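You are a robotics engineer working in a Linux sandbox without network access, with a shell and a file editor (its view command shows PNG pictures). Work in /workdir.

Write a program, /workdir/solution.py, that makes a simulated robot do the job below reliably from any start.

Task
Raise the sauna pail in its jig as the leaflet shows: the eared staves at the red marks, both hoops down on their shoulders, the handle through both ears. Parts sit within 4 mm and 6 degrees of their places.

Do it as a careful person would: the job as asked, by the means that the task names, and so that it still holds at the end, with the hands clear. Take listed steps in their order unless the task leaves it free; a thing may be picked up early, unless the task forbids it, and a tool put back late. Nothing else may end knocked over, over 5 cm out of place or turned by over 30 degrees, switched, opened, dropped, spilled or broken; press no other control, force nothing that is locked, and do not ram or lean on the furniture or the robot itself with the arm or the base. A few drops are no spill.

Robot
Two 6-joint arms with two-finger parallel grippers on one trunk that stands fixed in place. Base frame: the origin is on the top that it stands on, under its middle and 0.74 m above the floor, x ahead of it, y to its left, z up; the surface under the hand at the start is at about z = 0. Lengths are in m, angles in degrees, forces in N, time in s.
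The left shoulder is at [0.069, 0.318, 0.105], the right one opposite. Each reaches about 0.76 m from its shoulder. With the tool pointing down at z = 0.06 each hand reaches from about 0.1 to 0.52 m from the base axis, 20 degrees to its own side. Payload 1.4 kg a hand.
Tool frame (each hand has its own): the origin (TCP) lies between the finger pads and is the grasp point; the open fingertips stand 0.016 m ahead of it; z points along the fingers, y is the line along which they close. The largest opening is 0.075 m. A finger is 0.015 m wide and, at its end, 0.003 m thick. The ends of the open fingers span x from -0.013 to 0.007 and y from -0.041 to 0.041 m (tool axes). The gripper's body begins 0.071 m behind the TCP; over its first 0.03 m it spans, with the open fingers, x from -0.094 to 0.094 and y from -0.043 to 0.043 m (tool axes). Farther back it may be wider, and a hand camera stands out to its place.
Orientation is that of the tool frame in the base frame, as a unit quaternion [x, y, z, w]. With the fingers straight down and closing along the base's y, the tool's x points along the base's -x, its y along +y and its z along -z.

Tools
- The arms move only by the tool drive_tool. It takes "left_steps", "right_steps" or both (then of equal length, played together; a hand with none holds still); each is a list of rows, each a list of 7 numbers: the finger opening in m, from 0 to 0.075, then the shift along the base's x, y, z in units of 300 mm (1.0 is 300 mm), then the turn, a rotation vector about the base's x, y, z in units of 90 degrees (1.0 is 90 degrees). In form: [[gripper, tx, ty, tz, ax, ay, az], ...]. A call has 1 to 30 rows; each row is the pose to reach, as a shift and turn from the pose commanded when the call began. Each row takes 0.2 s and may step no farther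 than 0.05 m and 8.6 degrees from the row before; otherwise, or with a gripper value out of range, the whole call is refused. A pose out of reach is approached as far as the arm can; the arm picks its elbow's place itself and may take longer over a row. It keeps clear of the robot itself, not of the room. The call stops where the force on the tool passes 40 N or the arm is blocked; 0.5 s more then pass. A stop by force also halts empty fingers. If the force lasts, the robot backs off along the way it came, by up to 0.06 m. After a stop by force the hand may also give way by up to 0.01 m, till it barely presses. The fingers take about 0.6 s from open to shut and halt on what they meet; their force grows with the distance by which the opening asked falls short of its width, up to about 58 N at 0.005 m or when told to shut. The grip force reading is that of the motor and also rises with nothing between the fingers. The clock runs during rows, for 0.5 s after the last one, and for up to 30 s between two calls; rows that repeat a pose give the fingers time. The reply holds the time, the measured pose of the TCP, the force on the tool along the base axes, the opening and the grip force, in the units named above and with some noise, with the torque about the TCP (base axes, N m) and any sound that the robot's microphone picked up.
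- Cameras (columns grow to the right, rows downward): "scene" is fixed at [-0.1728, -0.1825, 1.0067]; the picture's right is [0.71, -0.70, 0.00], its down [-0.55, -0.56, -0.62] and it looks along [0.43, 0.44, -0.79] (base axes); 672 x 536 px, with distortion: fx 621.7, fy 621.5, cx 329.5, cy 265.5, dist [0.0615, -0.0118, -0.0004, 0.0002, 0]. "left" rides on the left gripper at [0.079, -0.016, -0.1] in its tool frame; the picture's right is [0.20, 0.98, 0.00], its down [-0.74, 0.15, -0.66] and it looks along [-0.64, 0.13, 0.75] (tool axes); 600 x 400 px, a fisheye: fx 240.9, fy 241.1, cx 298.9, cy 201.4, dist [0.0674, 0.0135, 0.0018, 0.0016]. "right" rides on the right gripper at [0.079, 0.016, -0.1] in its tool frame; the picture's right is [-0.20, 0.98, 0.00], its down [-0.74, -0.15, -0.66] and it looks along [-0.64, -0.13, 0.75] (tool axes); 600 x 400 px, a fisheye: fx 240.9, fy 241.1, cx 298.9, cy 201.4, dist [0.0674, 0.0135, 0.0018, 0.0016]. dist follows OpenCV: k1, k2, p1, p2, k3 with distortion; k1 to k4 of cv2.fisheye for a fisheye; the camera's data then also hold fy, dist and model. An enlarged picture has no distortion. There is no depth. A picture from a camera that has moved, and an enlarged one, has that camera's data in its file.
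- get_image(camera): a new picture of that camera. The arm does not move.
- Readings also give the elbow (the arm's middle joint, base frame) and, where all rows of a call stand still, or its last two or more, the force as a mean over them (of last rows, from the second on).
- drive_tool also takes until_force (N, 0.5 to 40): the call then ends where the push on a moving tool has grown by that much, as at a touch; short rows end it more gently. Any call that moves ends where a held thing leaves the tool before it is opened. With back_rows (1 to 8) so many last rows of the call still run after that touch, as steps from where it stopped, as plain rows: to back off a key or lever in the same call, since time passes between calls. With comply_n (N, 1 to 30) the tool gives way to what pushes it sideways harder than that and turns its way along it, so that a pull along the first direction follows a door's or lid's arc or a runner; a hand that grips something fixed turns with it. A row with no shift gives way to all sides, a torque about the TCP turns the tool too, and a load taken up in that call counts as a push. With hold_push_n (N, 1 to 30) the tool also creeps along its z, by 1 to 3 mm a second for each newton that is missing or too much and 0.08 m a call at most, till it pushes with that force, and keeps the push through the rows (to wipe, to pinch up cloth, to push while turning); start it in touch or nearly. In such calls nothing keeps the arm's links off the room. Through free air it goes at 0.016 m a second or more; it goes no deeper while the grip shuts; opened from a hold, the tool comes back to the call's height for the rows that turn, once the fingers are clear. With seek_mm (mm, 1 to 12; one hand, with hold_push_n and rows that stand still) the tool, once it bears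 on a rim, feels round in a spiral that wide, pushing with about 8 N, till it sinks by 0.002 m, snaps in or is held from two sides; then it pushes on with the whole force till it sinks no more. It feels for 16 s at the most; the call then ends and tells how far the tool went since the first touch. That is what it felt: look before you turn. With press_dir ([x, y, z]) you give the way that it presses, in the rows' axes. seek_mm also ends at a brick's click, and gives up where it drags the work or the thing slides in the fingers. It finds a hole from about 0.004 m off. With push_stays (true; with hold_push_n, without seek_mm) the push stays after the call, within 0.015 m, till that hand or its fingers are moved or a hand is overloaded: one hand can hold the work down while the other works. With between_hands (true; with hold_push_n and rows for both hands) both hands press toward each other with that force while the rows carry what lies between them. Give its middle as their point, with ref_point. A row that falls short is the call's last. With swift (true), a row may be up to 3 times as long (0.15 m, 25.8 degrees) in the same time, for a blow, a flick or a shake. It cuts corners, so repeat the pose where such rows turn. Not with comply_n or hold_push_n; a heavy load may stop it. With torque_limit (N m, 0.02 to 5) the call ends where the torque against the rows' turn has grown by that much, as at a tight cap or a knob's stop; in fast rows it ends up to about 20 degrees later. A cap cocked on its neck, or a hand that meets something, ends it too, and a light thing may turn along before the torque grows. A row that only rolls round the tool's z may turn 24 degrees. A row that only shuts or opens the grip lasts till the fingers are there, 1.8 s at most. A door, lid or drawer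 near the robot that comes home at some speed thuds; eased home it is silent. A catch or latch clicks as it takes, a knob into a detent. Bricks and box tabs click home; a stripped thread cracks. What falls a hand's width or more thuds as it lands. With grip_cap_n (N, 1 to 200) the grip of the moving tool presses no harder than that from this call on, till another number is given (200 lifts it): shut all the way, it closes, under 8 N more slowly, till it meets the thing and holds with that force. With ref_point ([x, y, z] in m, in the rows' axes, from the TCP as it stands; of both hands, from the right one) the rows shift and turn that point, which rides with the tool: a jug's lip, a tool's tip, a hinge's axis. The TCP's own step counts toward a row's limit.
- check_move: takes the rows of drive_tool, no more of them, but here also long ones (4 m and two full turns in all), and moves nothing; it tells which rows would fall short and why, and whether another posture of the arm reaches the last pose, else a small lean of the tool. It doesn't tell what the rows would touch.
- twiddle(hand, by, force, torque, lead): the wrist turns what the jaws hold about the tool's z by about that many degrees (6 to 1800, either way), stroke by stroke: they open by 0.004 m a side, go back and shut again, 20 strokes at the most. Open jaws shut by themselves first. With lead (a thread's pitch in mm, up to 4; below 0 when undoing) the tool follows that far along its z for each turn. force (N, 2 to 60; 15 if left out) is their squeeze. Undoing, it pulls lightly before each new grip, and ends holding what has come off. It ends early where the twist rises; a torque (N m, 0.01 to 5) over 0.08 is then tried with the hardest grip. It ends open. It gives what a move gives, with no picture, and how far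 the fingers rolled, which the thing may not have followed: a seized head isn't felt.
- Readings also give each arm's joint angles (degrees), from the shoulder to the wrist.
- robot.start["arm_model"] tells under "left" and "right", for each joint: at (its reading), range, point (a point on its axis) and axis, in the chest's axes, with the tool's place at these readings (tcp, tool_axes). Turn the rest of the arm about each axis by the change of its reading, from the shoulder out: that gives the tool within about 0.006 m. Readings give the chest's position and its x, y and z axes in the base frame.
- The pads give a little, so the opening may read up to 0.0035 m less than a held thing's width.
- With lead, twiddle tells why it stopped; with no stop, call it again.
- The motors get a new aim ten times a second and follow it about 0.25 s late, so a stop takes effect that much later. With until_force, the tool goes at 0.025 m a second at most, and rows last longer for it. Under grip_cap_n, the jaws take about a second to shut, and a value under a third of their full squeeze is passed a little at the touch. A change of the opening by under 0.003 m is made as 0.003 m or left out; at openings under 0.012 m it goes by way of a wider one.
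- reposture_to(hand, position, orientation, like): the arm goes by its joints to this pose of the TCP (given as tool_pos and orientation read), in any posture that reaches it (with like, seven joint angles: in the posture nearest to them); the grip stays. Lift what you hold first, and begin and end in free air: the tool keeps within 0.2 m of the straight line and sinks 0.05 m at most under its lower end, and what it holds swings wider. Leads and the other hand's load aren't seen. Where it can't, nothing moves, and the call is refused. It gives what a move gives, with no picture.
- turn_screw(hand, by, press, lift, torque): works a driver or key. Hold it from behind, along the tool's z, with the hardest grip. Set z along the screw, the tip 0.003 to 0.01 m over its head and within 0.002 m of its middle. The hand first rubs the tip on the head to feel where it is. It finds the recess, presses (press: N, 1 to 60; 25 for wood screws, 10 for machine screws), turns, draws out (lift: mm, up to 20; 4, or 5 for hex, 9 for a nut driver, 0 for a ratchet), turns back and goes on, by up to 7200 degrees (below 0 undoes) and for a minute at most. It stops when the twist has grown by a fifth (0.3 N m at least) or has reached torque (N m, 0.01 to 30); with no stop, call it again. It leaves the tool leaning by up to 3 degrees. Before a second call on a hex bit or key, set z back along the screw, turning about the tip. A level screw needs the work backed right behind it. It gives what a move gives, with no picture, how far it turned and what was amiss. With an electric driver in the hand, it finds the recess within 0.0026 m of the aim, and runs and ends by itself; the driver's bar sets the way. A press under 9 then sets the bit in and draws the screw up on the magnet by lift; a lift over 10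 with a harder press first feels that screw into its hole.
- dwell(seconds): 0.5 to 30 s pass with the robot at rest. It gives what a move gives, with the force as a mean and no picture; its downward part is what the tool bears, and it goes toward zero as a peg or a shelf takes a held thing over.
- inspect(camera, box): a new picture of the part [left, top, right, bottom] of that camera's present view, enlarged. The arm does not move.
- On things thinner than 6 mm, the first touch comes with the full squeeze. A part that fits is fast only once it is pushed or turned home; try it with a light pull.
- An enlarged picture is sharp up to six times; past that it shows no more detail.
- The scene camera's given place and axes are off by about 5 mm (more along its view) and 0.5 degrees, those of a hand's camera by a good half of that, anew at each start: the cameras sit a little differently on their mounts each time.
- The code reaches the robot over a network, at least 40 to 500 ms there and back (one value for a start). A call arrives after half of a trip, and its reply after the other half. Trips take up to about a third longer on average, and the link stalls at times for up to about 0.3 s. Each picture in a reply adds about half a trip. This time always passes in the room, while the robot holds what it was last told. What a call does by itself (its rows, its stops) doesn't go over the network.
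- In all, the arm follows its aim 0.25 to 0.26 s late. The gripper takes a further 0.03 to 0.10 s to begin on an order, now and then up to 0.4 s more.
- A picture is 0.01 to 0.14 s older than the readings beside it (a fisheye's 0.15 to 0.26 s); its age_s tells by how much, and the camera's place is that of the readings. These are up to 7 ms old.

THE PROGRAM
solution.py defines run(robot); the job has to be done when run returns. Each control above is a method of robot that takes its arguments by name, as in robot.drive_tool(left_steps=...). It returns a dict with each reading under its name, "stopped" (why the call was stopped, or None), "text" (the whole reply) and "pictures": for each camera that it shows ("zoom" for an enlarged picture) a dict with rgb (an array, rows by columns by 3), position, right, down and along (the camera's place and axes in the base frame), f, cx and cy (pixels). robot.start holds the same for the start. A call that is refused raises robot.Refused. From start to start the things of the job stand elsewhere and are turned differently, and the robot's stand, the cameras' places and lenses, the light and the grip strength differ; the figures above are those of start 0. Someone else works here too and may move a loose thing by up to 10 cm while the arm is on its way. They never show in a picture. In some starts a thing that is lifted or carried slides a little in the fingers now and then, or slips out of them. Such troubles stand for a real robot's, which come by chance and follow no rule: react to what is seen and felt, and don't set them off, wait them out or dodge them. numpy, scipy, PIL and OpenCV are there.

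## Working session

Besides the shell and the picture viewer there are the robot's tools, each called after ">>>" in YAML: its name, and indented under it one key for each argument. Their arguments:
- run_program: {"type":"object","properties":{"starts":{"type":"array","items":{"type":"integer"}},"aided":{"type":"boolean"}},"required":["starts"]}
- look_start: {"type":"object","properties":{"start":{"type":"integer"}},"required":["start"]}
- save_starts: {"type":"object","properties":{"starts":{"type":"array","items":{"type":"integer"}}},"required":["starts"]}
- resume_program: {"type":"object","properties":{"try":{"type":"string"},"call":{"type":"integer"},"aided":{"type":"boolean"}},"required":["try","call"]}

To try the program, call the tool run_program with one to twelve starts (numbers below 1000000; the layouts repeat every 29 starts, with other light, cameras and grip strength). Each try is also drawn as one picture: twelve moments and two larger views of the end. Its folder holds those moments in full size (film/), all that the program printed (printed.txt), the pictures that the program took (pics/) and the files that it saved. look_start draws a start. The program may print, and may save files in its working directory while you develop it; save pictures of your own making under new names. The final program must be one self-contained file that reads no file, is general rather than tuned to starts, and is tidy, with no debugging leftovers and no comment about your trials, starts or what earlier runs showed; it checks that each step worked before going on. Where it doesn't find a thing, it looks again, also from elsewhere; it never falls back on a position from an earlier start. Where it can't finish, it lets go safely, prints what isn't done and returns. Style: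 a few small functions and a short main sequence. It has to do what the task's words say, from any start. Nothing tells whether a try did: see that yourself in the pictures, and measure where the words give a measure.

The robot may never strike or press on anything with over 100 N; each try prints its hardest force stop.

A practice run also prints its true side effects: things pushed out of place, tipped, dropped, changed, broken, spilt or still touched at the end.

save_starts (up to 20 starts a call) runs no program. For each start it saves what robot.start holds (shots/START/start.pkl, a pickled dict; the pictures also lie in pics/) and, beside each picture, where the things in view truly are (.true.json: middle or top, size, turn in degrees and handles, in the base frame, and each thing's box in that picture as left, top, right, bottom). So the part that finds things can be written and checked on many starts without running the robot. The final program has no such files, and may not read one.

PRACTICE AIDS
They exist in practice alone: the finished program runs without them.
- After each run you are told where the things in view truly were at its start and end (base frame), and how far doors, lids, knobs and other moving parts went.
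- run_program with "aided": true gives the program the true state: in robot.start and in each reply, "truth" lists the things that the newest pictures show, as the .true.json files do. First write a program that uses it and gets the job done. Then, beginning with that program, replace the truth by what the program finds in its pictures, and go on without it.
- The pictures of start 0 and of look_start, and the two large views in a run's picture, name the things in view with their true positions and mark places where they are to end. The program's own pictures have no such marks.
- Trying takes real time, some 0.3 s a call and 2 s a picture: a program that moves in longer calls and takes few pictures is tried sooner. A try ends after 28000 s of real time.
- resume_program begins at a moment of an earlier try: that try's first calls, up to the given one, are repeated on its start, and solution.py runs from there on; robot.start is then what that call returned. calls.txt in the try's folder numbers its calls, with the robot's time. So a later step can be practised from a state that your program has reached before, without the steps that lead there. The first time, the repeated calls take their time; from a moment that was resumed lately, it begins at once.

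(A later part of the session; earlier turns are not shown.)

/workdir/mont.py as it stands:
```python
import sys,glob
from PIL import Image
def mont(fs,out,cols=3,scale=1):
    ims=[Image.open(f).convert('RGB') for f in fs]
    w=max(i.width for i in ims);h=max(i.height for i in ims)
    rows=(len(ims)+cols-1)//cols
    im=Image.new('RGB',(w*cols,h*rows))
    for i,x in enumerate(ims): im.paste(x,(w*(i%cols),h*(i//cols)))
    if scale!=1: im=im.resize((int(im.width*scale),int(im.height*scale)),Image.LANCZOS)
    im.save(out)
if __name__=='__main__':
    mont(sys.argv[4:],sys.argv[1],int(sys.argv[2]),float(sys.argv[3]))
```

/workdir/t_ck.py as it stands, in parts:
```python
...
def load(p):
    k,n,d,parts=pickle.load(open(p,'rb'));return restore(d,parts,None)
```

```bash
cd /workdir; cat src/c_vision.py src/d_arm.py
```

```text
# ---------------------------------------------------------------- pictures

class View:
    """A picture and its lens. Points and edges are given in the camera's frame."""

    def __init__(self, picture):
        self.fisheye = picture.get("model") == "fisheye"
        self.bend = picture.get("dist", [0])[:4 if self.fisheye else 2]
        self.focal = np.array([picture["f"], picture.get("fy", picture["f"])])
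        self.centre = np.array([picture["cx"], picture["cy"]])
        self.stated = frame(*np.multiply(picture["position"], 1000))
        self.stated[:3, :3] = np.transpose([picture[k] for k in ("right", "down", "along")])
        self.image = cv2.GaussianBlur(picture["rgb"].astype(np.float32) + 25, (0, 0), 0.7)

    def project(self, points):
        flat = points[..., :2] / np.maximum(points[..., 2:], 1)
        radius = norm(flat, axis=-1, keepdims=True) + 1e-9
        angle = np.arctan(radius) if self.fisheye else np.minimum(radius, 1.2)
        stretch = np.polyval([*self.bend[::-1], 1], angle ** 2)
        return flat / radius * angle * stretch * self.focal + self.centre

    def inside(self, pixels):
        framed = ((pixels > 4) & (pixels < np.subtract(self.image.shape[1::-1], 5))).all(-1)
        return framed & (norm(pixels - self.centre, axis=-1) < (285 if self.fisheye else np.inf))

    def outline(self, edges, pose):
        """The points, pixels and pixel normals of a part's edge samples."""
        points, along = apply(pose, edges[:, :3]), edges[:, 3:6] @ pose[:3, :3].T
        points = points + edges[:, 6:] * unit(np.cross(along, points))
        pixels = self.project(points)
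        return points, pixels, unit(self.project(points + 0.1 * along) - pixels)[:, ::-1] * (1, -1)

    def contrast(self, pixels, normals, reach):
        """The colour contrast across each edge sample, in half-pixel steps to either side."""
        steps = np.arange(-reach - 1, reach + 1.1, 0.5)[:, None, None]
        beside = np.array([-1.5, 0, 1.5])[:, None] * (normals[:, ::-1] * (1, -1))[:, None, None]
        grid = pixels[:, None, None] + steps * normals[:, None, None] + beside
        grid = grid.reshape(len(pixels), -1, 2).astype(np.float32)
        colour = cv2.remap(self.image, grid, None, cv2.INTER_LINEAR, borderMode=cv2.BORDER_REPLICATE)
        colour = colour.reshape(len(pixels), -1, 3, 3).mean(2)
        return norm((colour[:, 2:] - colour[:, :-2]) / colour.mean(1, keepdims=True), axis=2)

    def visible(self, edges, pose, scenery):
        """The edge samples that none of the scenery (pairs of part and pose) hides."""
        points, pixels, _ = self.outline(edges, pose)
        shown = self.inside(pixels) & (points[:, 2] > 10)
        for part, place in scenery:
            back = inv(place)
            shown[shown] = ~part.hides(back[:3, 3], apply(back, points[shown]))
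        return edges[shown]


def best_shift(contrast, slopes):
    """The change of parameters, of unit spread, that lays the edges on most contrast."""
    _, sizes, axes = np.linalg.svd(slopes, full_matrices=False)
    axes = axes[:6]
    slopes = slopes @ axes.T
    mean, cov = np.zeros(len(axes)), np.eye(len(axes))
    for _ in range(6):
        tries = RNG.multivariate_normal(mean, cov, 1500)
        blur = np.median(np.sqrt(np.sum(slopes @ cov * slopes, axis=1)))
        soft = gaussian_filter1d(np.minimum(contrast, 0.2), max(1, blur / 2), axis=1)
        index = np.clip(2 * tries @ slopes.T + soft.shape[1] / 2, 0, soft.shape[1] - 1).astype(int)
        score = soft[np.arange(len(soft)), index].mean(1) - 0.0003 * np.sum(tries ** 2, axis=1)
        best = tries[np.argsort(-score)[:40]]
        mean, cov = best.mean(0), 1.3 * np.cov(best.T)
    return mean @ axes


def nearest_edges(contrast, reach):
    """How far off the nearest clear edge lies from each sample, and whether there is one."""
    steps = np.arange(-reach, reach + 0.1, 0.5)
    before, here, after = contrast[:, :-2], contrast[:, 1:-1], contrast[:, 2:]
    peaks = (here > after) & (here >= before) & (here > 0.03)
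    score = peaks * np.minimum(here, 0.15) * np.exp(-(steps / reach) ** 2)
    between = 0.25 * (before - after) / np.minimum(before - 2 * here + after, -1e-9)
    return (steps + between)[np.arange(len(score)), score.argmax(1)], peaks.any(1)


def fit(view, part, place, cov, scenery, fewest=15):
    """Fit parameters, of prior covariance cov, on which the part's pose place(parameters) depends.

    Returns the parameters, their covariance and the share of the part's edges that were found.
    """
    root = np.linalg.cholesky(cov)
    eye = np.eye(len(cov))
    guess = np.zeros(len(cov))
    for scale, reach in [(1, 0), (0.5, 0), (0.25, 0), (0, 3), (0, 2), (0, 2)]:
        pose = place(root @ guess)
        edges = view.visible(part.edges, pose, scenery(pose))
        if len(edges) < fewest:
            return root @ guess, cov, 0
        edges = RNG.permutation(edges)[:400 if scale else 1000]
        _, pixels, normals = view.outline(edges, pose)
        shifted = [view.outline(edges, place(root @ (guess + 0.01 * e)))[1] for e in eye]
        slopes = 100 * np.sum((shifted - pixels) * normals, axis=2).T
        spread = scale * np.median(norm(slopes, axis=1))
        if spread > 1:
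            contrast = view.contrast(pixels, normals, min(60, int(3 * spread) + 3))
            guess += scale * best_shift(contrast, scale * slopes)
        elif reach:
            misses, found = nearest_edges(view.contrast(pixels, normals, reach), reach)
            step = 0 * guess
            for _ in range(6):
                weights = found / (1 + (4 * (misses - slopes @ step) / reach) ** 2) * 16 / np.sqrt(len(edges))
                information = eye + slopes.T * weights @ slopes
                step = np.linalg.solve(information, slopes.T * weights @ misses - guess)
            guess += step
    share = np.mean(found & (abs(misses - slopes @ step) < 0.7))
    return root @ guess, root @ inv(information) @ root.T, share


def scan(view, camera, part, spots, turns, count=3):
    """The likeliest poses of a part that stands level at one of the spots, turned by one of the turns."""
    across, down = (cv2.Sobel(np.log(view.image), cv2.CV_32F, *d) / 8 for d in ((1, 0), (0, 1)))
    angles = np.arange(12) * np.pi / 12
    maps = np.array([norm(across * np.cos(a) + down * np.sin(a), axis=2) for a in angles])
    maps = np.clip(maps - 2 * np.roll(maps, 6, axis=0), 0, 0.08)
    maps = np.array([cv2.GaussianBlur(cv2.dilate(m, np.ones((3, 3))), (0, 0), 1) for m in maps])
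    world = inv(camera)
    spots = spots[view.inside(view.project(apply(world, spots)))]
    spots, turns = np.tile(spots, (len(turns), 1)), np.repeat(turns, len(spots))
    scores = np.zeros(len(spots))
    for i, edge in enumerate(RNG.permutation(part.edges)[:150]):
        if i % 15 == 14:
            keep = np.argsort(-scores)[:max(2000, len(scores) // 3)]
            spots, turns, scores = spots[keep], turns[keep], scores[keep]
        spin = np.exp(1j * np.radians(turns))
        point, along = (np.c_[(spin * complex(x, y)).real, (spin * complex(x, y)).imag, 0 * turns + z]
                        for x, y, z in (edge[:3], edge[3:6]))
        _, pixels, normals = view.outline(np.c_[spots + point, along, 0 * turns + edge[6]], world)
        seen = view.inside(pixels)
        column, row = pixels[seen].round().astype(int).T
        scores[seen] += maps[np.round(np.arctan2(*normals[seen].T[::-1]) * 12 / np.pi).astype(int) % 12, row, column]
    poses = []
    while scores.any() and len(poses) < count:
        best = scores.argmax()
        poses.append(frame(*spots[best], rz=turns[best]))
        scores[norm(spots - spots[best], axis=1) < 30] = 0
    return poses


# ---------------------------------------------------------------- the arm

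JOINTS = [0, 1, 3, 4, 5, 6]
BACKLASH = np.array([0.15, 0.03, 0, 0.05, 0.07, 0.05])
FRICTION = np.array([0.4, 0.85, 0.8, 0.6, 0.7, 0.5])      # how far an aim leads a moving joint
SAG = np.array([0, 0.5, 0, 4, 12, 4])                     # degrees per metre of the hand's lever
STRIDE = np.array([7, 8, 7, 5, 5, 3])                     # about the mm that a degree moves the hand
ROW = np.array([300, 300, 300, 90, 90, 90])


class Arm:
    """The left arm: its kinematics, its errors and a servo that works against joint friction.

    The errors are those of the base's pose, the joints' zeros, their sag and the camera's mount.
    """

    def __init__(self, robot, base):
        start, model = robot.start, robot.start["arm_model"]["left"]
        self.robot, self.base = robot, base
        self.zero, self.limits = np.array(model["at"])[JOINTS], np.array(model["range"])[JOINTS].T
        self.pivots = 1000 * (np.array(model["point"])[JOINTS] + start["chest position"])
        self.axes = unit(np.array(model["axis"])[JOINTS])
        self.tool = frame(*1000 * np.add(model["tcp"], start["chest position"]))
        self.tool[:3, :3] = np.linalg.multi_dot(np.linalg.svd(np.transpose(model["tool_axes"]))[::2])
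        self.error = np.zeros(24)
        self.cov = np.diag(np.square([15, 15, 6, 1, 1, 1, 1, 1, 1, 1.2, 2, 2,
                                      0.01, 1, 1, 3, 4, 4, 2.3, 2.3, 2.3, 0.25, 0.25, 0.25]))
        self.lead = np.array([-FRICTION, FRICTION]) + (0, 0.35, 0, 0, 0, 0)
        self.aim, self.opening = self.tool, 75
        self.motor, self.slack = self.zero, np.zeros(6)
        self.read(start)

    def nominal(self, q):
        """The tool's pose in the base frame by the drawing, and its Jacobian."""
        pose, axes, pivots = np.eye(4), [], []
        for axis, pivot, angle in zip(self.axes, self.pivots, q - self.zero):
            axes.append(pose[:3, :3] @ axis)
            pivots.append(apply(pose, pivot))
            step = frame(0, 0, 0, *axis * angle)
            step[:3, 3] = pivot - step[:3, :3] @ pivot
            pose = pose @ step
        pose = pose @ self.tool
        return pose, np.c_[np.radians(np.cross(axes, pose[:3, 3] - pivots)), axes].T

    def pose(self, q=None, change=0):
        """The tool's true pose, now or at the joint angles q, with the errors changed by so much."""
        q, error = self.q if q is None else q, self.error + change
        pose, slopes = self.nominal(q)
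        levers = -(np.degrees(slopes[2]) + np.cross(slopes[3:].T, pose[:3, :3] @ (-35, 0, -90))[:, 2]) / 1000
        return frame(*error[:6]) @ self.base @ self.nominal(q + error[6:12] + (SAG + error[12:18]) * levers)[0]

    def mount(self, change=0):
        return MOUNT @ frame(*(self.error + change)[18:])

    def slopes(self, q):
        return np.kron(np.eye(2), self.base[:3, :3]) @ self.nominal(q)[1]

    def solve(self, goal, q=None):
        """The joint angles for a pose of the tool, or None where it is out of reach."""
        if q is None:
            local = inv(self.base) @ goal
            bearing = np.degrees(np.arctan2(*(local[:3, 3] - self.pivots[0])[1::-1]))
            roll = np.degrees(np.arctan2(-local[0, 1], local[1, 1])) - bearing
            q = np.array([-bearing, 20, 80, 70, 90, (roll + 180) % 360 - 180])
        for _ in range(25):
            miss = offset(goal, self.pose(q))
            if norm(miss) < 0.02:
                return q if self.leeway(q) > 1 else None
            step = np.linalg.solve(self.slopes(q), miss)
            q = q + step * min(1, 20 / abs(step).max())
        return None

    def leeway(self, q):
        return min((q - self.limits[0]).min(), (self.limits[1] - q).min())

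    def read(self, reply):
        """Take in the readings; the tool's position refines the rounded joint angles."""
        motor = np.array(reply["left_joint angles"])[JOINTS]
        pose, slopes = self.nominal(motor)
        miss, slopes = 1000 * np.array(reply["left_tool_pos"]) - pose[:3, 3], slopes[:3]
        motor += slopes.T @ np.linalg.solve(slopes @ slopes.T + 8 * np.eye(3), miss)
        self.slack = np.clip(self.slack + (self.motor - motor) / 0.15, -1, 1)
        self.motor, self.q = motor, motor + BACKLASH * self.slack
        self.width, self.force = 1000 * reply["left_opening"], np.array(reply["left_contact_force"])

    def drive(self, aims, **options):
        """Command these joint angles one after the other, as rows of poses."""
        poses = [self.aim]
        for aim in aims:
            last, step = poses[-1], offset(self.nominal(aim)[0], poses[-1])
            count = int(max(norm(step[:3]) / 45, norm(step[3:]) / 8)) + 1
            poses += [moved(last, step * (i + 1) / count) for i in range(count)]
        for first in range(1, len(poses), 30):
            rows = [[self.opening / 1000, *(offset(p, self.aim) / ROW).tolist()] for p in poses[first:first + 30]]
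            reply = self.robot.drive_tool(left_steps=rows, **options)
            self.aim = poses[first + len(rows) - 1]
            self.read(reply)
            if reply["stopped"]:
                self.aim = self.nominal(self.motor)[0]
                raise Trouble("the arm was stopped: " + reply["stopped"])

    def follow(self, path, learn=True):
        """Drive through joint angles; each aim leads its joint by what friction takes."""
        ways = np.clip(np.diff([self.q, *path], axis=0) / 0.03, -1, 1)
        aims = path + self.lead.mean(0) + ways * np.ptp(self.lead, axis=0) / 2
        self.drive([*aims, aims[-1]])
        driven = np.flatnonzero(abs(ways[-1]) == 1)
        if len(path) > 1:
            self.slack[driven] = -ways[-1, driven]
            self.q = self.motor + BACKLASH * self.slack
        if learn:
            self.lead[(ways[-1, driven] > 0).astype(int), driven] += np.clip((path[-1] - self.q)[driven], -0.5, 0.5) / 2

    def rest(self, opening=None):
        """Stand with no pull on the joints, and set the fingers' opening."""
        self.opening = self.opening if opening is None else opening
        self.drive([self.motor + self.lead.mean(0)] * (1 if opening is None else 5))

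    def line(self, goal, stride=6, learn=True):
        """Move the tool along a straight line."""
        start, path = self.pose(), [self.q]
        step = offset(goal, start)
        count = int(norm(step * (1, 1, 1, 3, 3, 3)) / stride) + 1
        for i in range(count):
            path.append(self.solve(moved(start, step * (i + 1) / count), path[-1]))
            if path[-1] is None:
                raise Trouble("a pose is out of reach")
        self.follow(np.array(path[1:]), learn)

    def glide(self, goal, point=np.eye(4), stride=3):
        """Take a frame that rides on the tool to the goal in short steps, each from where it has got to."""
        start = self.pose() @ point
        step = offset(goal, start)
        count = int(norm(step[:3]) / stride) + 1
        for i in range(count):
            self.line(moved(start, step * (i + 1) / count) @ inv(point), np.inf)
            print("      glide", offset(self.pose() @ point, moved(start, step * (i + 1) / count)), self.force)

    def settle(self, goal, point=np.eye(4), weights=(1, 1, 1, 1.5, 1.5, 1.5), tolerance=0.7):
        """Bring a frame that rides on the tool to the goal, moving as few joints as will do."""
        for _ in range(14):
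            def miss(q):
                return weights * offset(inv(goal) @ self.pose(q) @ point, np.eye(4))
            now = miss(self.q)
            if norm(now) < tolerance:
                break
            slopes = np.transpose([100 * (miss(self.q + 0.01 * e) - now) for e in np.eye(6)])
            options = []
            for used in list(itertools.product((0, 1), repeat=6))[1:]:
                step = -np.linalg.lstsq(slopes * used, now, rcond=None)[0]
                options.append((np.sum((now + slopes @ step) ** 2) + np.sum((0.06 * slopes * used) ** 2), step))
            step = min(options, key=lambda option: option[0])[1]
            self.follow(np.array([np.clip(self.q + step, *(self.limits + [[1], [-1]]))]))
        return norm(miss(self.q))


def route(start, goal, free):
    """Joint angles from start to goal along which free(q) holds (RRT-connect, then shortcuts)."""
    def steps(a, b):
        return np.linspace(a, b, int(norm((b - a) * STRIDE) / 8) + 2)[1:]

    def grow(tree, target):
        near = np.argmin([norm((branch[-1] - target) * STRIDE) for branch in tree])
        way = list(itertools.takewhile(free, steps(tree[near][-1], target)))
        tree += [tree[near] + [q] for q in way[:0:-5][::-1]]
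        return tree[near] + [target] if way and np.allclose(way[-1], target) else None

    trees, low, high = ([[start]], [[goal]]), np.minimum(start, goal), np.maximum(start, goal)
    for attempt in range(1500):
        side = attempt % 2
        if attempt:
            spread = np.array([10, 15, 20, 25, 15, 15]) * min(2, 0.5 + attempt / 60)
            grow(trees[side], RNG.uniform(low - spread, high + spread))
        joined = grow(trees[1 - side], trees[side][-1][-1])
        if joined:
            path = trees[side][-1] + joined[-2::-1]
            path = path[::-1] if side else path
            break
    else:
        raise Trouble("no free way was found")
    path = np.vstack([start, *[steps(a, b) for a, b in zip(path, path[1:])]])
    for _ in range(25 if attempt else 0):
        i, j = sorted(RNG.choice(len(path), 2, replace=False))
        if all(map(free, RNG.permutation(steps(path[i], path[j])))):
            path = np.vstack([path[:i + 1], steps(path[i], path[j]), path[j + 1:]])
    return path[:0:-2][::-1]
```

```bash
cd /workdir; cat src/e_cell.py src/f_find.py
```

```text
# ---------------------------------------------------------------- the workplace

DOWN = frame(ry=180)
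DRIFT = np.diag(np.square([0] * 6 + [0.06] * 6 + [0] * 12))
ON_TABLE = (5, 5, 1, 0.3, 0.3, 4)
FOUND = 0.6


def table_spots(reach, spacing=5):
    return np.array([(x, y, 0.0) for x in range(-reach, reach, spacing) for y in range(-reach, reach, spacing)])


def looking(arm, x, y, z, lean, roll=0):
    """A tool pose at this place that leans away from the arm's base."""
    bearing = np.degrees(np.arctan2(*((x, y, z) - apply(arm.base, arm.pivots[0]))[1::-1]))
    return frame(x, y, z, rz=bearing) @ frame(ry=-lean) @ frame(rz=roll) @ DOWN


class Cell:
    """What stands where, what the hand holds, and the means to look and to move among it."""

    def __init__(self, robot):
        self.robot, self.jig, self.held = robot, make_jig(), None
        self.staves = [make_stave(x == SLOTS[-1][0], frame(x + 7.4, y, 6.2, rz=180)) for x, y in SLOTS]
        self.parts = [self.jig, *self.staves]
        self.hand = make_hand(75)
        self.arm = Arm(robot, np.eye(4))

    def scenery(self, world, part, pose):
        """All things with their poses in the hand camera's frame; the one part takes this pose."""
        tool = inv(self.arm.mount())
        things = [(p, world @ p.pose) for p in self.parts] + [(p, tool @ p.pose) for p in (self.hand, self.held) if p]
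        return [(p, place) for p, place in things if p is not part] + [(part, pose)]

    def camera(self, change=0):
        return self.arm.pose(change=change) @ self.arm.mount(change)

    def look(self):
        """Take a picture with the hand camera and calibrate the arm on the jig in it."""
        self.view = View(self.robot.get_image(camera="left")["pictures"]["left"])
        self.arm.cov = self.arm.cov + DRIFT
        return self.calibrate(self.jig, lambda z: inv(self.camera(z)))

    def calibrate(self, part, place):
        def scenery(pose):
            return self.scenery(pose, part, pose) if part is self.jig else [(part, pose)][:0]
        change, cov, share = fit(self.view, part, place, self.arm.cov, scenery)
        if share > FOUND:
            self.arm.error, self.arm.cov = self.arm.error + change, cov
        return share > FOUND

    def measure(self, part, guess, spread):
        """A part's pose in the last picture, from a guess of this spread, and the share of edges found."""
        world = inv(self.camera())
        seen = (inv(self.arm.mount()) if part is self.held else world) @ guess
        change, _, share = fit(self.view, part, lambda z: seen @ frame(*z), np.diag(np.square(spread)),
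                               lambda pose: self.scenery(world, part, pose))
        return guess @ frame(*change), share

    def locate(self, part, spread, least=FOUND):
        pose, share = self.measure(part, part.pose, spread)
        if share > least:
            part.pose = pose
        return share > least

    def clearance(self, pose, riders, limit=15, skip=()):
        """How near the riders (parts with their poses in the tool's frame) come to anything."""
        for rider, place in riders:
            place = pose @ place
            limit = min(limit, (rider.wire @ place[2, :3]).min() + place[2, 3])
            for part in self.parts:
                if part not in skip and limit > 0:
                    limit = gap(rider, place, part, part.pose, limit)
        return limit

    def room(self, pose, opening, skip=()):
        """How well a pose of the tool, and the way up from it, keep from things and from the joints' limits."""
        total = 0
        for height in (0, 15, 35):
            q = self.arm.solve(raised(pose, height))
            if q is None:
                return -np.inf
            room = self.clearance(raised(pose, height), [(make_hand(opening), np.eye(4))], 30, skip)
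            total -= 1 / max(0.01, min(room, 1.5 * self.arm.leeway(q)))
        return total

    def travel(self, goal, margin=10):
        """Take the tool to a pose by a way that keeps the margin, as far as the ends allow."""
        arm = self.arm
        ends = [arm.q, arm.solve(goal)]
        if ends[1] is None:
            raise Trouble("a pose is out of reach")
        riders = [(p, p.pose) for p in (self.hand, self.held) if p]
        room = [self.clearance(arm.pose(q), riders, margin) for q in ends]

        def free(q):
            away = [max(0, norm((q - end) * STRIDE) - 40) for end in ends]
            need = min(margin, *[min(0.6 * r, r - 1) + 0.1 * d for r, d in zip(room, away)])
            return arm.leeway(q) > 0.5 and self.clearance(arm.pose(q), riders, need + 1) > need
        arm.follow(route(*ends, free))

    def set_fingers(self, opening):
        self.arm.rest(opening)
        self.hand = make_hand(self.arm.width)


# ---------------------------------------------------------------- finding things

def search(view, camera, part, spots, turns, others=()):
    """The best fit of a level part in a picture: the share of its edges found, and its pose."""
    world, best = inv(camera), (0, part.pose)
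    for guess in scan(view, camera, part, spots, turns):
        change, _, share = fit(view, part, lambda z: world @ guess @ frame(*z), np.diag(np.square(ON_TABLE)),
                               lambda pose: [(part, pose)] + [(p, world @ p.pose) for p in others if p is not part],
                               len(part.edges) / 4)
        best = max(best, (share, guess @ frame(*change)), key=lambda entry: entry[0])
    return best


def scene_view(cell):
    return View(cell.robot.get_image(camera="scene")["pictures"]["scene"])


def find_station(cell):
    """Find the jig and the leaflet in the scene picture, then calibrate the arm on the jig."""
    arm = cell.arm
    spots = table_spots(550) + arm.pivots[0] * (1, 1, 0)
    view = scene_view(cell)
    share, pose = search(view, view.stated, cell.jig, spots[spots[:, 0] > 100], range(-8, 9, 4))
    if share < FOUND:
        raise Trouble("the jig was not found")
    arm.base = inv(pose)
    leaflet = make_leaflet()
    share, leaflet.pose = search(view, arm.base @ view.stated, leaflet, table_spots(350) + (500, 0, 0), range(-12, 13, 3))
    cell.parts += [leaflet, Part("shoulder", [box(-65, 65, -65, 65, -60, 130)], pose=arm.base @ frame(*arm.pivots[0]))]
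    cell.look()
    cell.calibrate(cell.hand, lambda z: inv(arm.mount(z)))
    seen = 0
    for x, y, roll in ((-70, 0, 0), (-30, -40, -80), (-30, 40, 80)):
        cell.travel(looking(arm, x, y, 250, 25, roll), 30)
        seen += cell.look()
        cell.calibrate(cell.hand, lambda z: inv(arm.mount(z)))
    if seen < 2:
        raise Trouble("the hand camera does not find the jig")


def find(cell, part, turns, height=0):
    """Find a loose part with the hand camera, from one side of the jig after the other."""
    spots = table_spots(550, 4) + (0, 0, height)
    spots = spots[(abs(spots[:, 1]) > 230) | (spots[:, 0] > 180) | (spots[:, 0] < -120)]
    for x, y, roll in ((0, 270, 10), (-30, -270, -20), (60, 250, -40), (-100, 250, 20), (40, -270, 20), (-80, -230, -40)):
        cell.travel(looking(cell.arm, x, y, 250, 28, roll), 25)
        cell.look()
        share, pose = search(cell.view, cell.camera(), part, spots, turns, cell.parts)
        if share > FOUND:
            part.pose = pose
            if part not in cell.parts:
                cell.parts.append(part)
            return
    raise Trouble(f"the {part.name} was not found")
```

```bash
cd /workdir; cat src/g_job.py src/z_dev.py; cat ov.sh t_ck.py
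```

```text
# ---------------------------------------------------------------- the job

IN_RACK = (0.7, 0.2, 0.2, 0.05, 0.2, 1.5)
IN_HAND = (1.5, 0.4, 0.3, 0.15, 1, 2)
SLIPPED = (1.5, 3, 3, 2, 1, 2)
# For each stave: its slot, its place round the jig, and the grasp (side, tilt, shift, height).
STAVES = [(4, 90, -1, 38, 4, 145), (9, 270, 1, 45, 8, 145),
          (0, 126, -1, 40, -7, 122), (6, 234, 1, 42, -9, 123), (5, 198, -1, -5, 0, 113), (2, 162, -1, 25, -5, 123),
          (1, 54, -1, 0, -8, 119), (3, 18, -1, 15, 0, 113), (7, 306, 1, 0, 0, 119), (8, 342, 1, 25, -5, 123)]


def pick(cell, part, grasp, thickness, spread, back=25, lift=27):
    """Grasp a part, given the tool's pose in the part's frame, and lift it."""
    arm = cell.arm
    cell.set_fingers(thickness + 16)
    cell.travel(raised(part.pose, back) @ grasp)
    cell.look()
    if not cell.locate(part, spread, 0.5):
        raise Trouble(f"the {part.name} is not where it was")
    arm.line(raised(part.pose, back) @ grasp)
    arm.line(part.pose @ grasp)
    arm.settle(part.pose @ grasp, tolerance=1.2)
    cell.look()
    cell.locate(part, spread)
    cell.set_fingers(0)
    print("width", arm.width)
    if abs(arm.width - thickness) > 4:
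        raise Trouble(f"the {part.name} is not in the fingers")
    cell.look()
    cell.parts.remove(part)
    cell.held, cell.grip = part, inv(arm.pose()) @ part.pose
    part.pose = cell.grip
    cell.locate(part, IN_HAND)
    arm.line(raised(arm.pose(), lift))


def carried(cell):
    """Look at the held part again, which may have slid in the fingers; its pose in the jig's frame."""
    cell.look()
    part = cell.held
    spreads = (IN_HAND, SLIPPED) if "hoop" not in part.name else ((1, 1, 2, 1.5, 1.5, 0.01), (3, 5, 5, 4, 4, 0.01))
    (steady, share), (slid, slid_share) = (cell.measure(part, cell.grip, spread) for spread in spreads)
    if slid_share > max(FOUND, share) + 0.1:
        cell.grip = part.pose = slid
    elif share > FOUND + 0.1:
        part.pose = steady
    return cell.arm.pose() @ part.pose


def let_go(cell, opening):
    part = cell.held
    part.pose, cell.held = cell.arm.pose() @ part.pose, None
    cell.parts.append(part)
    cell.set_fingers(opening)


def place_bottom(cell):
    arm, bottom = cell.arm, make_bottom()
    find(cell, bottom, range(0, 36, 6))
    x, y, _ = bottom.pose[:3, 3]
    tools = [looking(arm, x, y, 38, lean, roll) for lean in (10, 20, 30, 40) for roll in (0,)]
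    grasp = inv(bottom.pose) @ max(tools, key=lambda t: cell.room(t, 36, [bottom]))
    pick(cell, bottom, grasp, 22, ON_TABLE, 45, 40)
    seats = [frame(z=PLATFORM, rz=turn) for turn in range(-180, 180, 36)]
    seat = max(seats, key=lambda s: (s @ grasp)[0, 2])
    cell.travel(raised(seat, 25) @ inv(bottom.pose))
    for height in (6, 1):
        carried(cell)
        arm.line(raised(seat, height) @ inv(bottom.pose))
        arm.settle(raised(seat, height), bottom.pose, (1, 1, 0.6, 0.7, 0.7, 0.8), 0.45)
    carried(cell)
    let_go(cell, 36)
    arm.line(raised(arm.pose(), 45))
    cell.look()
    cell.locate(bottom, ON_TABLE)
    print("bottom", offset(bottom.pose, seat))


def place_stave(cell, slot, angle, side, tilt, shift, height):
    arm, stave = cell.arm, cell.staves[slot]
    grasp = frame(3.8, shift * side, height, rz=90 * side) @ DOWN @ frame(ry=-tilt)
    seat = frame(rz=angle) @ frame(INSIDE + 0.2, 0, FLOOR)
    pick(cell, stave, grasp, 8, IN_RACK, 15 if height < STAVE_TOP else 25)
    carried(cell)
    cell.travel(seat @ frame(12, 0, 25, ry=3 if 90 < angle < 270 else 0) @ inv(stave.pose))
    for out, up in ((5, 22), (1.2, 20)):
        carried(cell)
        arm.settle(seat @ frame(out, 0, up), stave.pose, (1, 1, 0.5, 1.2, 1.2, 1), 0.7)
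    print("over", offset(inv(seat) @ carried(cell), np.eye(4)))
    arm.line(raised(seat, -1) @ inv(stave.pose), 2, False)
    print("down", offset(inv(seat) @ carried(cell), np.eye(4)))
    let_go(cell, 20)
    arm.line(raised(arm.pose(), 22 if height < STAVE_TOP else 30))
    cell.look()
    cell.locate(stave, (1, 1, 1, 1, 1, 2))
    print("free", offset(inv(seat) @ stave.pose, np.eye(4)))


def place_hoop(cell, name, inner, height, shoulder, release):
    arm, hoop = cell.arm, make_hoop(name, inner, height)
    find(cell, hoop, [0])
    pinch = frame(inner + 0.9, 6, height + 8, rz=-90) @ DOWN @ frame(ry=-38)
    poses = [frame(*hoop.pose[:3, 3], rz=turn) for turn in range(0, 360, 15)]
    hoop.pose = max(poses, key=lambda p: cell.room(p @ pinch, 18, [hoop]))
    pick(cell, hoop, pinch, 2, (5, 5, 1, 0.3, 0.3, 0.01), 20, 30)
    print("held", offset(carried(cell), frame(rz=0)), offset(inv(pinch) @ inv(hoop.pose), np.eye(4)))
    seat = frame(rz=145)
    cell.travel(raised(seat, 222) @ inv(hoop.pose), 12)
    for z in (208, 180, 143):
        print("at", offset(carried(cell), seat), arm.force)
        arm.glide(raised(seat, z), hoop.pose)
        if z != 180:
            arm.settle(raised(seat, z), hoop.pose, (1, 1, 0.4, 1, 1, 0.1), 0.5)
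    print("at", offset(carried(cell), seat), arm.force)
    arm.glide(raised(seat, release), hoop.pose)
    print("at", offset(carried(cell), seat), arm.force)
    let_go(cell, 6)
    cell.look()
    arm.line(raised(arm.pose(), 30))
    cell.look()
    hoop.pose = raised(seat, shoulder)
    cell.locate(hoop, (1, 1, 3, 2, 2, 0.01))
    print("free", offset(hoop.pose, seat))


STEPS = [("finding the jig", find_station, ()), ("the bottom", place_bottom, ()),
         *[(f"the stave at {plan[1]} degrees", place_stave, plan) for plan in STAVES],
         ("the broad hoop", place_hoop, ("broad hoop", 78.9, 22, 44, 96)),
         ("the narrow hoop", place_hoop, ("narrow hoop", 75.75, 14, 104, 130.5))]

# ================================================================ development harness
import os, pickle, time, traceback, json
np.set_printoptions(precision=2, suppress=True, linewidth=220)
CFG = json.load(open('/workdir/cfg.json'))
class Rec:
    def __init__(s, robot, n=0): s.r, s.start, s.Refused, s.n, s.truth, s.t = robot, robot.start, robot.Refused, n, None, 0
    def __getattr__(s, name):
        f = getattr(s.r, name)
        def g(**k):
            o = f(**k); s.n += 1
            if o.get('truth'): s.truth = o['truth']
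            if 'reach' in o['text'] or o.get('stopped') or 'hear' in o['text'] or 'sound' in o['text']:
                print('   !!', s.n, o.get('stopped'), [l for l in o['text'].split('\n') if 'reach' in l or 'hear' in l or 'sound' in l])
            return o
        return g
REC = None; COUNT = [0]
_view_init = View.__init__
def view_init(s, p):
    _view_init(s, p); s.rgb = p['rgb']; s.n = REC.n; s.ov = None
View.__init__ = view_init
_fit = fit
def fit(view, part, place, cov, scenery, *a):
    r = _fit(view, part, place, cov, scenery, *a)
    pose = place(r[0]); e = view.visible(part.edges, pose, scenery(pose))
    if CFG.get('verbose', 1): print(f'   [{view.n}] {part.name} {r[2]:.2f} n{len(e)}', r[0] if len(r[0]) < 7 else offset(inv(pose), inv(place(0 * r[0]))))
    if CFG.get('overlay', 1):
        if view.ov is None: view.ov = cv2.resize(view.rgb[:, :, ::-1], None, fx=2, fy=2, interpolation=cv2.INTER_CUBIC)
        if len(e):
            for p in view.outline(e, pose)[1]:
                cv2.circle(view.ov, tuple(np.round((p * 2 + .5) * 16).astype(int)), 11, (0, 0, 255) if r[2] < FOUND else (255, 255, 0) if part.name == 'jig' else (0, 255, 0), -1, cv2.LINE_AA, 4)
        os.makedirs('ov', exist_ok=True); cv2.imwrite(f'ov/{view.n:04d}.jpg', view.ov)
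    if CFG.get('keep'):
        os.makedirs('fits', exist_ok=True); COUNT[0] += 1
        pickle.dump(dict(n=view.n, name=part.name, pose=pose, prior=place(0 * r[0]), share=r[2], scenery=[(p.name, m) for p, m in scenery(pose)], width=REC.cell.arm.width), open(f'fits/{COUNT[0]:04d}.pkl', 'wb'))
        if not os.path.exists(f'fits/v{view.n:04d}.png'): cv2.imwrite(f'fits/v{view.n:04d}.png', view.rgb[:, :, ::-1])
    return r
_settle = Arm.settle
def settle(s, *a, **k):
    n = REC.n; r = _settle(s, *a, **k)
    if CFG.get('verbose', 1): print(f'   settle {r:.2f} in {REC.n - n}')
    return r
Arm.settle = settle
SERVO = []
_follow = Arm.follow
def follow(s, path, *a, **k):
    q0, m0, lead = s.q.copy(), s.motor.copy(), s.lead.copy(); drive = s.drive; got = []
    s.drive = lambda aims, **o: (got.append(np.array(aims)), drive(aims, **o))
    try: _follow(s, path, *a, **k)
    finally: del s.drive
    SERVO.append(dict(n=REC.n, q0=q0, m0=m0, lead=lead, path=path, aims=got[0], q=s.q.copy(), m=s.motor.copy(), force=s.force, held=REC.cell.held and REC.cell.held.name))
    pickle.dump(SERVO, open('servo.pkl', 'wb'))
Arm.follow = follow
_route = route
def route(a, b, free):
    t = time.time(); r = _route(a, b, free)
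    if CFG.get('verbose', 1): print(f'   route {len(r)} rows {time.time() - t:.1f}s')
    return r
def zoom(cell, name, point, size=100):
    v = cell.view; C = cell.camera(); u = v.project(apply(inv(C), np.array([point], float)))[0]
    u = np.clip(u, size / 2, (600 - size / 2, 400 - size / 2))
    p = cell.robot.inspect(camera='left', box=[int(u[0] - size / 2), int(u[1] - size / 2), int(u[0] + size / 2), int(u[1] + size / 2)])['pictures']['zoom']
    z = View(p); rel = inv(v.stated) @ z.stated; rel[:3, 3] = 0
    os.makedirs('zoom', exist_ok=True); cv2.imwrite(f'zoom/{name}.png', p['rgb'][:, :, ::-1])
    pickle.dump((p, C @ rel, cell.arm.pose(), {q.name + str(i): q.pose for i, q in enumerate(cell.parts)}, cell.held and cell.held.pose), open(f'zoom/{name}.pkl', 'wb'))
if CFG.get('extra'): exec(open(CFG['extra']).read())
def dump(cell):
    parts = {id(p): p for p in [*cell.parts, *cell.staves, cell.hand]}
    d = dict(cell.__dict__); d.pop('robot'); d.pop('view', None); a = dict(cell.arm.__dict__); a.pop('robot'); d['arm'] = a
    enc = lambda v: ('P', id(v)) if isinstance(v, Part) else [enc(x) for x in v] if isinstance(v, list) else v
    for v in d.values():
        if isinstance(v, Part): parts[id(v)] = v
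    return {k: enc(v) for k, v in d.items()}, {k: dict(p.__dict__) for k, p in parts.items()}
def restore(d, parts, robot):
    P = {}
    for k, v in parts.items(): P[k] = Part.__new__(Part); P[k].__dict__.update(v)
    dec = lambda v: P[v[1]] if isinstance(v, tuple) and v[0] == 'P' else [dec(x) for x in v] if isinstance(v, list) else v
    cell = Cell.__new__(Cell); cell.__dict__.update({k: dec(v) for k, v in d.items()}); cell.robot = robot
    a = Arm.__new__(Arm); a.__dict__.update(d['arm']); a.robot = robot; cell.arm = a
    return cell
def run(robot):
    global REC
    REC = Rec(robot); first = 0
    if CFG.get('resume'):
        first, REC.n, d, parts = pickle.load(open(CFG['resume'], 'rb')); cell = restore(d, parts, REC)
    else: cell = Cell(REC)
    REC.cell = cell; t0 = time.time()
    try:
        for k, (name, step, args) in enumerate(STEPS[:CFG.get('stop', 99)]):
            if k < first: continue
            pickle.dump((k, REC.n, *dump(cell)), open(f'ck{k:02d}.pkl', 'wb'))
            print(f'== {k} {name}: call {REC.n}, {time.time() - t0:.0f}s')
            step(cell, *args)
        pickle.dump((k + 1, REC.n, *dump(cell)), open(f'ck{k + 1:02d}.pkl', 'wb')); print(f'== end: call {REC.n}, {time.time() - t0:.0f}s')
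    except Exception:
        print('call', REC.n); print(traceback.format_exc()[-900:])
#!/bin/bash
# usage: ov.sh run cols scale n1 n2 ...
r=$(ls -d /workdir/runs/$1*|head -1); c=$2; s=$3; shift 3; f=""
for n in "$@"; do f="$f $r/ov/$(printf %04d $((10#$n))).jpg"; done
python3 /workdir/mont.py /workdir/v/a.png $c $s $f
import sys,pickle
import solution as S
from solution import *
def load(p):
    k,n,d,parts=pickle.load(open(p,'rb'));return restore(d,parts,None)
```

```bash
cd /workdir; ls runs/021_start10 runs/021_start10/film; tail -30 runs/021_start10/printed.txt; ls shots; python3 -c "
import json
d=json.load(open('shots/10/pics/000_scene.true.json'))
print(json.dumps(d)[:3500])"; cat mont.py
```

```text
runs/021_start10:
calls.txt
ck13.pkl
ck14.pkl
film
film.png
fits
ov
pics
printed.txt
servo.pkl
solution.py

runs/021_start10/film:
00_675s.png
01_675s.png
02_711s.png
03_711s.png
04_711s.png
05_711s.png
06_750s.png
07_750s.png
08_750s.png
09_750s.png
10_782s.png
11_782s.png
      glide [ 0.38 -0.19  0.39 -0.02 -0.09 -0.03] [1.2 0.2 1.1]
      glide [ 0.08  0.79  1.49  0.14 -0.19  0.  ] [ 0.8 -2.1  0.4]
      glide [ 0.13  0.57  0.53  0.04  0.12 -0.03] [1.8 0.3 1.2]
      glide [ 0.64  0.76 -0.86  0.04  0.24 -0.01] [-0.1  0.6  0.4]
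      glide [ 0.4   0.62 -1.25  0.03  0.25 -0.02] [0.8 0.9 1.8]
      glide [ 0.04 -0.52  0.23  0.07  0.04 -0.22] [1.  1.5 1.2]
      glide [-0.38 -0.29  1.1   0.1  -0.36 -0.13] [ 1.6 -2.2  0.6]
      glide [-0.57  1.25  0.68  0.01  0.04  0.24] [ 0.3 -0.8  0.7]
      glide [-1.25  0.62  0.79 -0.05  0.23  0.19] [0.5 1.  0.5]
      glide [-0.59 -1.22 -1.15 -0.08  0.12 -0.14] [1.  0.2 2.2]
      glide [-0.12 -0.87  0.89 -0.15 -0.31 -0.13] [ 0.3 -1.2 -0.5]
   settle 0.46 in 1
   [485] jig 0.86 n205 [-0.16 -0.02 -0.07  0.01  0.04 -0.02]
   [485] narrow hoop 0.92 n278 [-0.52 -1.44  1.6   0.03  1.13  0.  ]
   [485] narrow hoop 0.91 n279 [-0.54 -1.56  1.56  0.    1.14  0.  ]
at [ -0.42   0.22 142.97   0.06   0.07   0.07] [-1.3  0.3 -1.4]
      glide [-0.88 -0.39 -0.99 -0.03  0.35 -0.06] [0.5 0.4 0.6]
      glide [-0.12 -0.24 -0.86 -0.    0.2  -0.05] [1.8 0.5 0.8]
      glide [ 0.04 -0.16 -0.96  0.03  0.11 -0.03] [ 1.8 -0.6  0.9]
      glide [ 0.42 -0.67  0.62 -0.1  -0.2  -0.12] [ 0.6 -1.4 -0.2]
      glide [-0.34 -0.21  0.16 -0.02 -0.04  0.02] [0.7 0.2 0.7]
   [491] jig 0.89 n208 [-0.21 -0.13 -0.04 -0.01  0.03 -0.05]
   [491] narrow hoop 0.91 n223 [-0.55 -1.61  1.48  0.02  1.13  0.  ]
   [491] narrow hoop 0.92 n223 [-0.58 -1.69  1.45  0.    1.14  0.  ]
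at [ -0.4   -0.34 130.42  -0.03  -0.02  -0.03] [0.7 0.2 0.7]
   [493] jig 0.90 n204 [ 0.05  0.06  0.31  0.05 -0.1  -0.  ]
   [495] jig 0.88 n193 [-0.11 -0.13 -0.07 -0.04  0.03 -0.02]
   [495] narrow hoop 0.88 n58 [ 0.14 -0.01 -0.39  0.42 -0.35 -0.  ]
free [ -0.11   0.09 103.61  -0.15   0.53  -0.  ]
== end: call 495, 217s
0
10
11
12
14
15
16
18
2
20
21
22
23
24
25
26
28
3
30
33
42
5
6
7
8
9
{"time_s": 0.0, "things": [{"name": "pail bottom", "centre": [0.575, 0.64, 0.025], "size": [0.131, 0.138, 0.05], "yaw": -85.0, "tilt": 0, "foot_top_z": [0.0, 0.05], "box": [184, 150, 235, 200]}, {"name": "plain stave", "centre": [0.226, 0.52, 0.069], "size": [0.05, 0.015, 0.125], "yaw": -90.0, "tilt": 0, "foot_top_z": [0.006, 0.131], "box": [235, 293, 262, 304]}, {"name": "plain stave", "centre": [0.278, 0.52, 0.069], "size": [0.05, 0.015, 0.125], "yaw": -90.0, "tilt": 0, "foot_top_z": [0.006, 0.131], "box": [236, 270, 263, 285]}, {"name": "plain stave", "centre": [0.33, 0.52, 0.069], "size": [0.05, 0.015, 0.125], "yaw": -90.0, "tilt": 0, "foot_top_z": [0.006, 0.131], "box": [236, 248, 263, 265]}, {"name": "plain stave", "centre": [0.382, 0.52, 0.069], "size": [0.05, 0.015, 0.125], "yaw": -90.0, "tilt": 0, "foot_top_z": [0.006, 0.131], "box": [236, 227, 263, 245]}, {"name": "eared stave", "centre": [0.434, 0.519, 0.1], "size": [0.05, 0.015, 0.187], "yaw": -90.0, "tilt": 0, "foot_top_z": [0.006, 0.193], "box": [235, 196, 264, 225]}, {"name": "plain stave", "centre": [0.226, 0.18, 0.069], "size": [0.05, 0.015, 0.125], "yaw": -90.0, "tilt": 0, "foot_top_z": [0.006, 0.131], "box": [378, 290, 404, 303]}, {"name": "plain stave", "centre": [0.278, 0.18, 0.069], "size": [0.05, 0.015, 0.125], "yaw": -90.0, "tilt": 0, "foot_top_z": [0.006, 0.131], "box": [378, 267, 403, 282]}, {"name": "plain stave",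 "centre": [0.33, 0.18, 0.069], "size": [0.05, 0.015, 0.125], "yaw": -90.0, "tilt": 0, "foot_top_z": [0.006, 0.131], "box": [377, 245, 402, 262]}, {"name": "plain stave", "centre": [0.382, 0.18, 0.069], "size": [0.05, 0.015, 0.125], "yaw": -90.0, "tilt": 0, "foot_top_z": [0.006, 0.131], "box": [376, 224, 400, 242]}, {"name": "eared stave", "centre": [0.434, 0.18, 0.1], "size": [0.05, 0.015, 0.187], "yaw": -90.0, "tilt": 0, "foot_top_z": [0.006, 0.193], "box": [375, 192, 400, 223]}, {"name": "broad hoop", "centre": [0.265, 0.672, 0.011], "size": [0.163, 0.162, 0.022], "yaw": -87.0, "tilt": 0, "foot_top_z": [0.0, 0.022], "box": [177, 257, 226, 322]}, {"name": "narrow hoop", "centre": [0.231, 0.0, 0.007], "size": [0.156, 0.155, 0.014], "yaw": -75.0, "tilt": 0, "foot_top_z": [0.0, 0.014], "box": [428, 267, 492, 328]}, {"name": "pail handle", "centre": [0.44, 0.025, 0.027], "size": [0.18, 0.014, 0.014], "yaw": -90.0, "tilt": 0, "foot_top_z": [0.02, 0.034], "box": [410, 212, 482, 220]}, {"name": "new leather", "centre": [0.3, -0.365, 0.008], "size": [0.051, 0.051, 0.016], "yaw": -90.0, "tilt": 0, "foot_top_z": [0.0, 0.016], "box": [593, 257, 616, 279]}, {"name": "new leather", "centre": [0.25, -0.44, 0.008], "size": [0.051, 0.051, 0.016], "yaw": -90.0, "tilt": 0, "foot_top_z": [0.0, 0.016], "box": [627, 277, 644, 297]}]}
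import sys,glob
from PIL import Image
def mont(fs,out,cols=3,scale=1):
    ims=[Image.open(f).convert('RGB') for f in fs]
    w=max(i.width for i in ims);h=max(i.height for i in ims)
    rows=(len(ims)+cols-1)//cols
    im=Image.new('RGB',(w*cols,h*rows))
    for i,x in enumerate(ims): im.paste(x,(w*(i%cols),h*(i//cols)))
    if scale!=1: im=im.resize((int(im.width*scale),int(im.height*scale)),Image.LANCZOS)
    im.save(out)
if __name__=='__main__':
    mont(sys.argv[4:],sys.argv[1],int(sys.argv[2]),float(sys.argv[3]))
```

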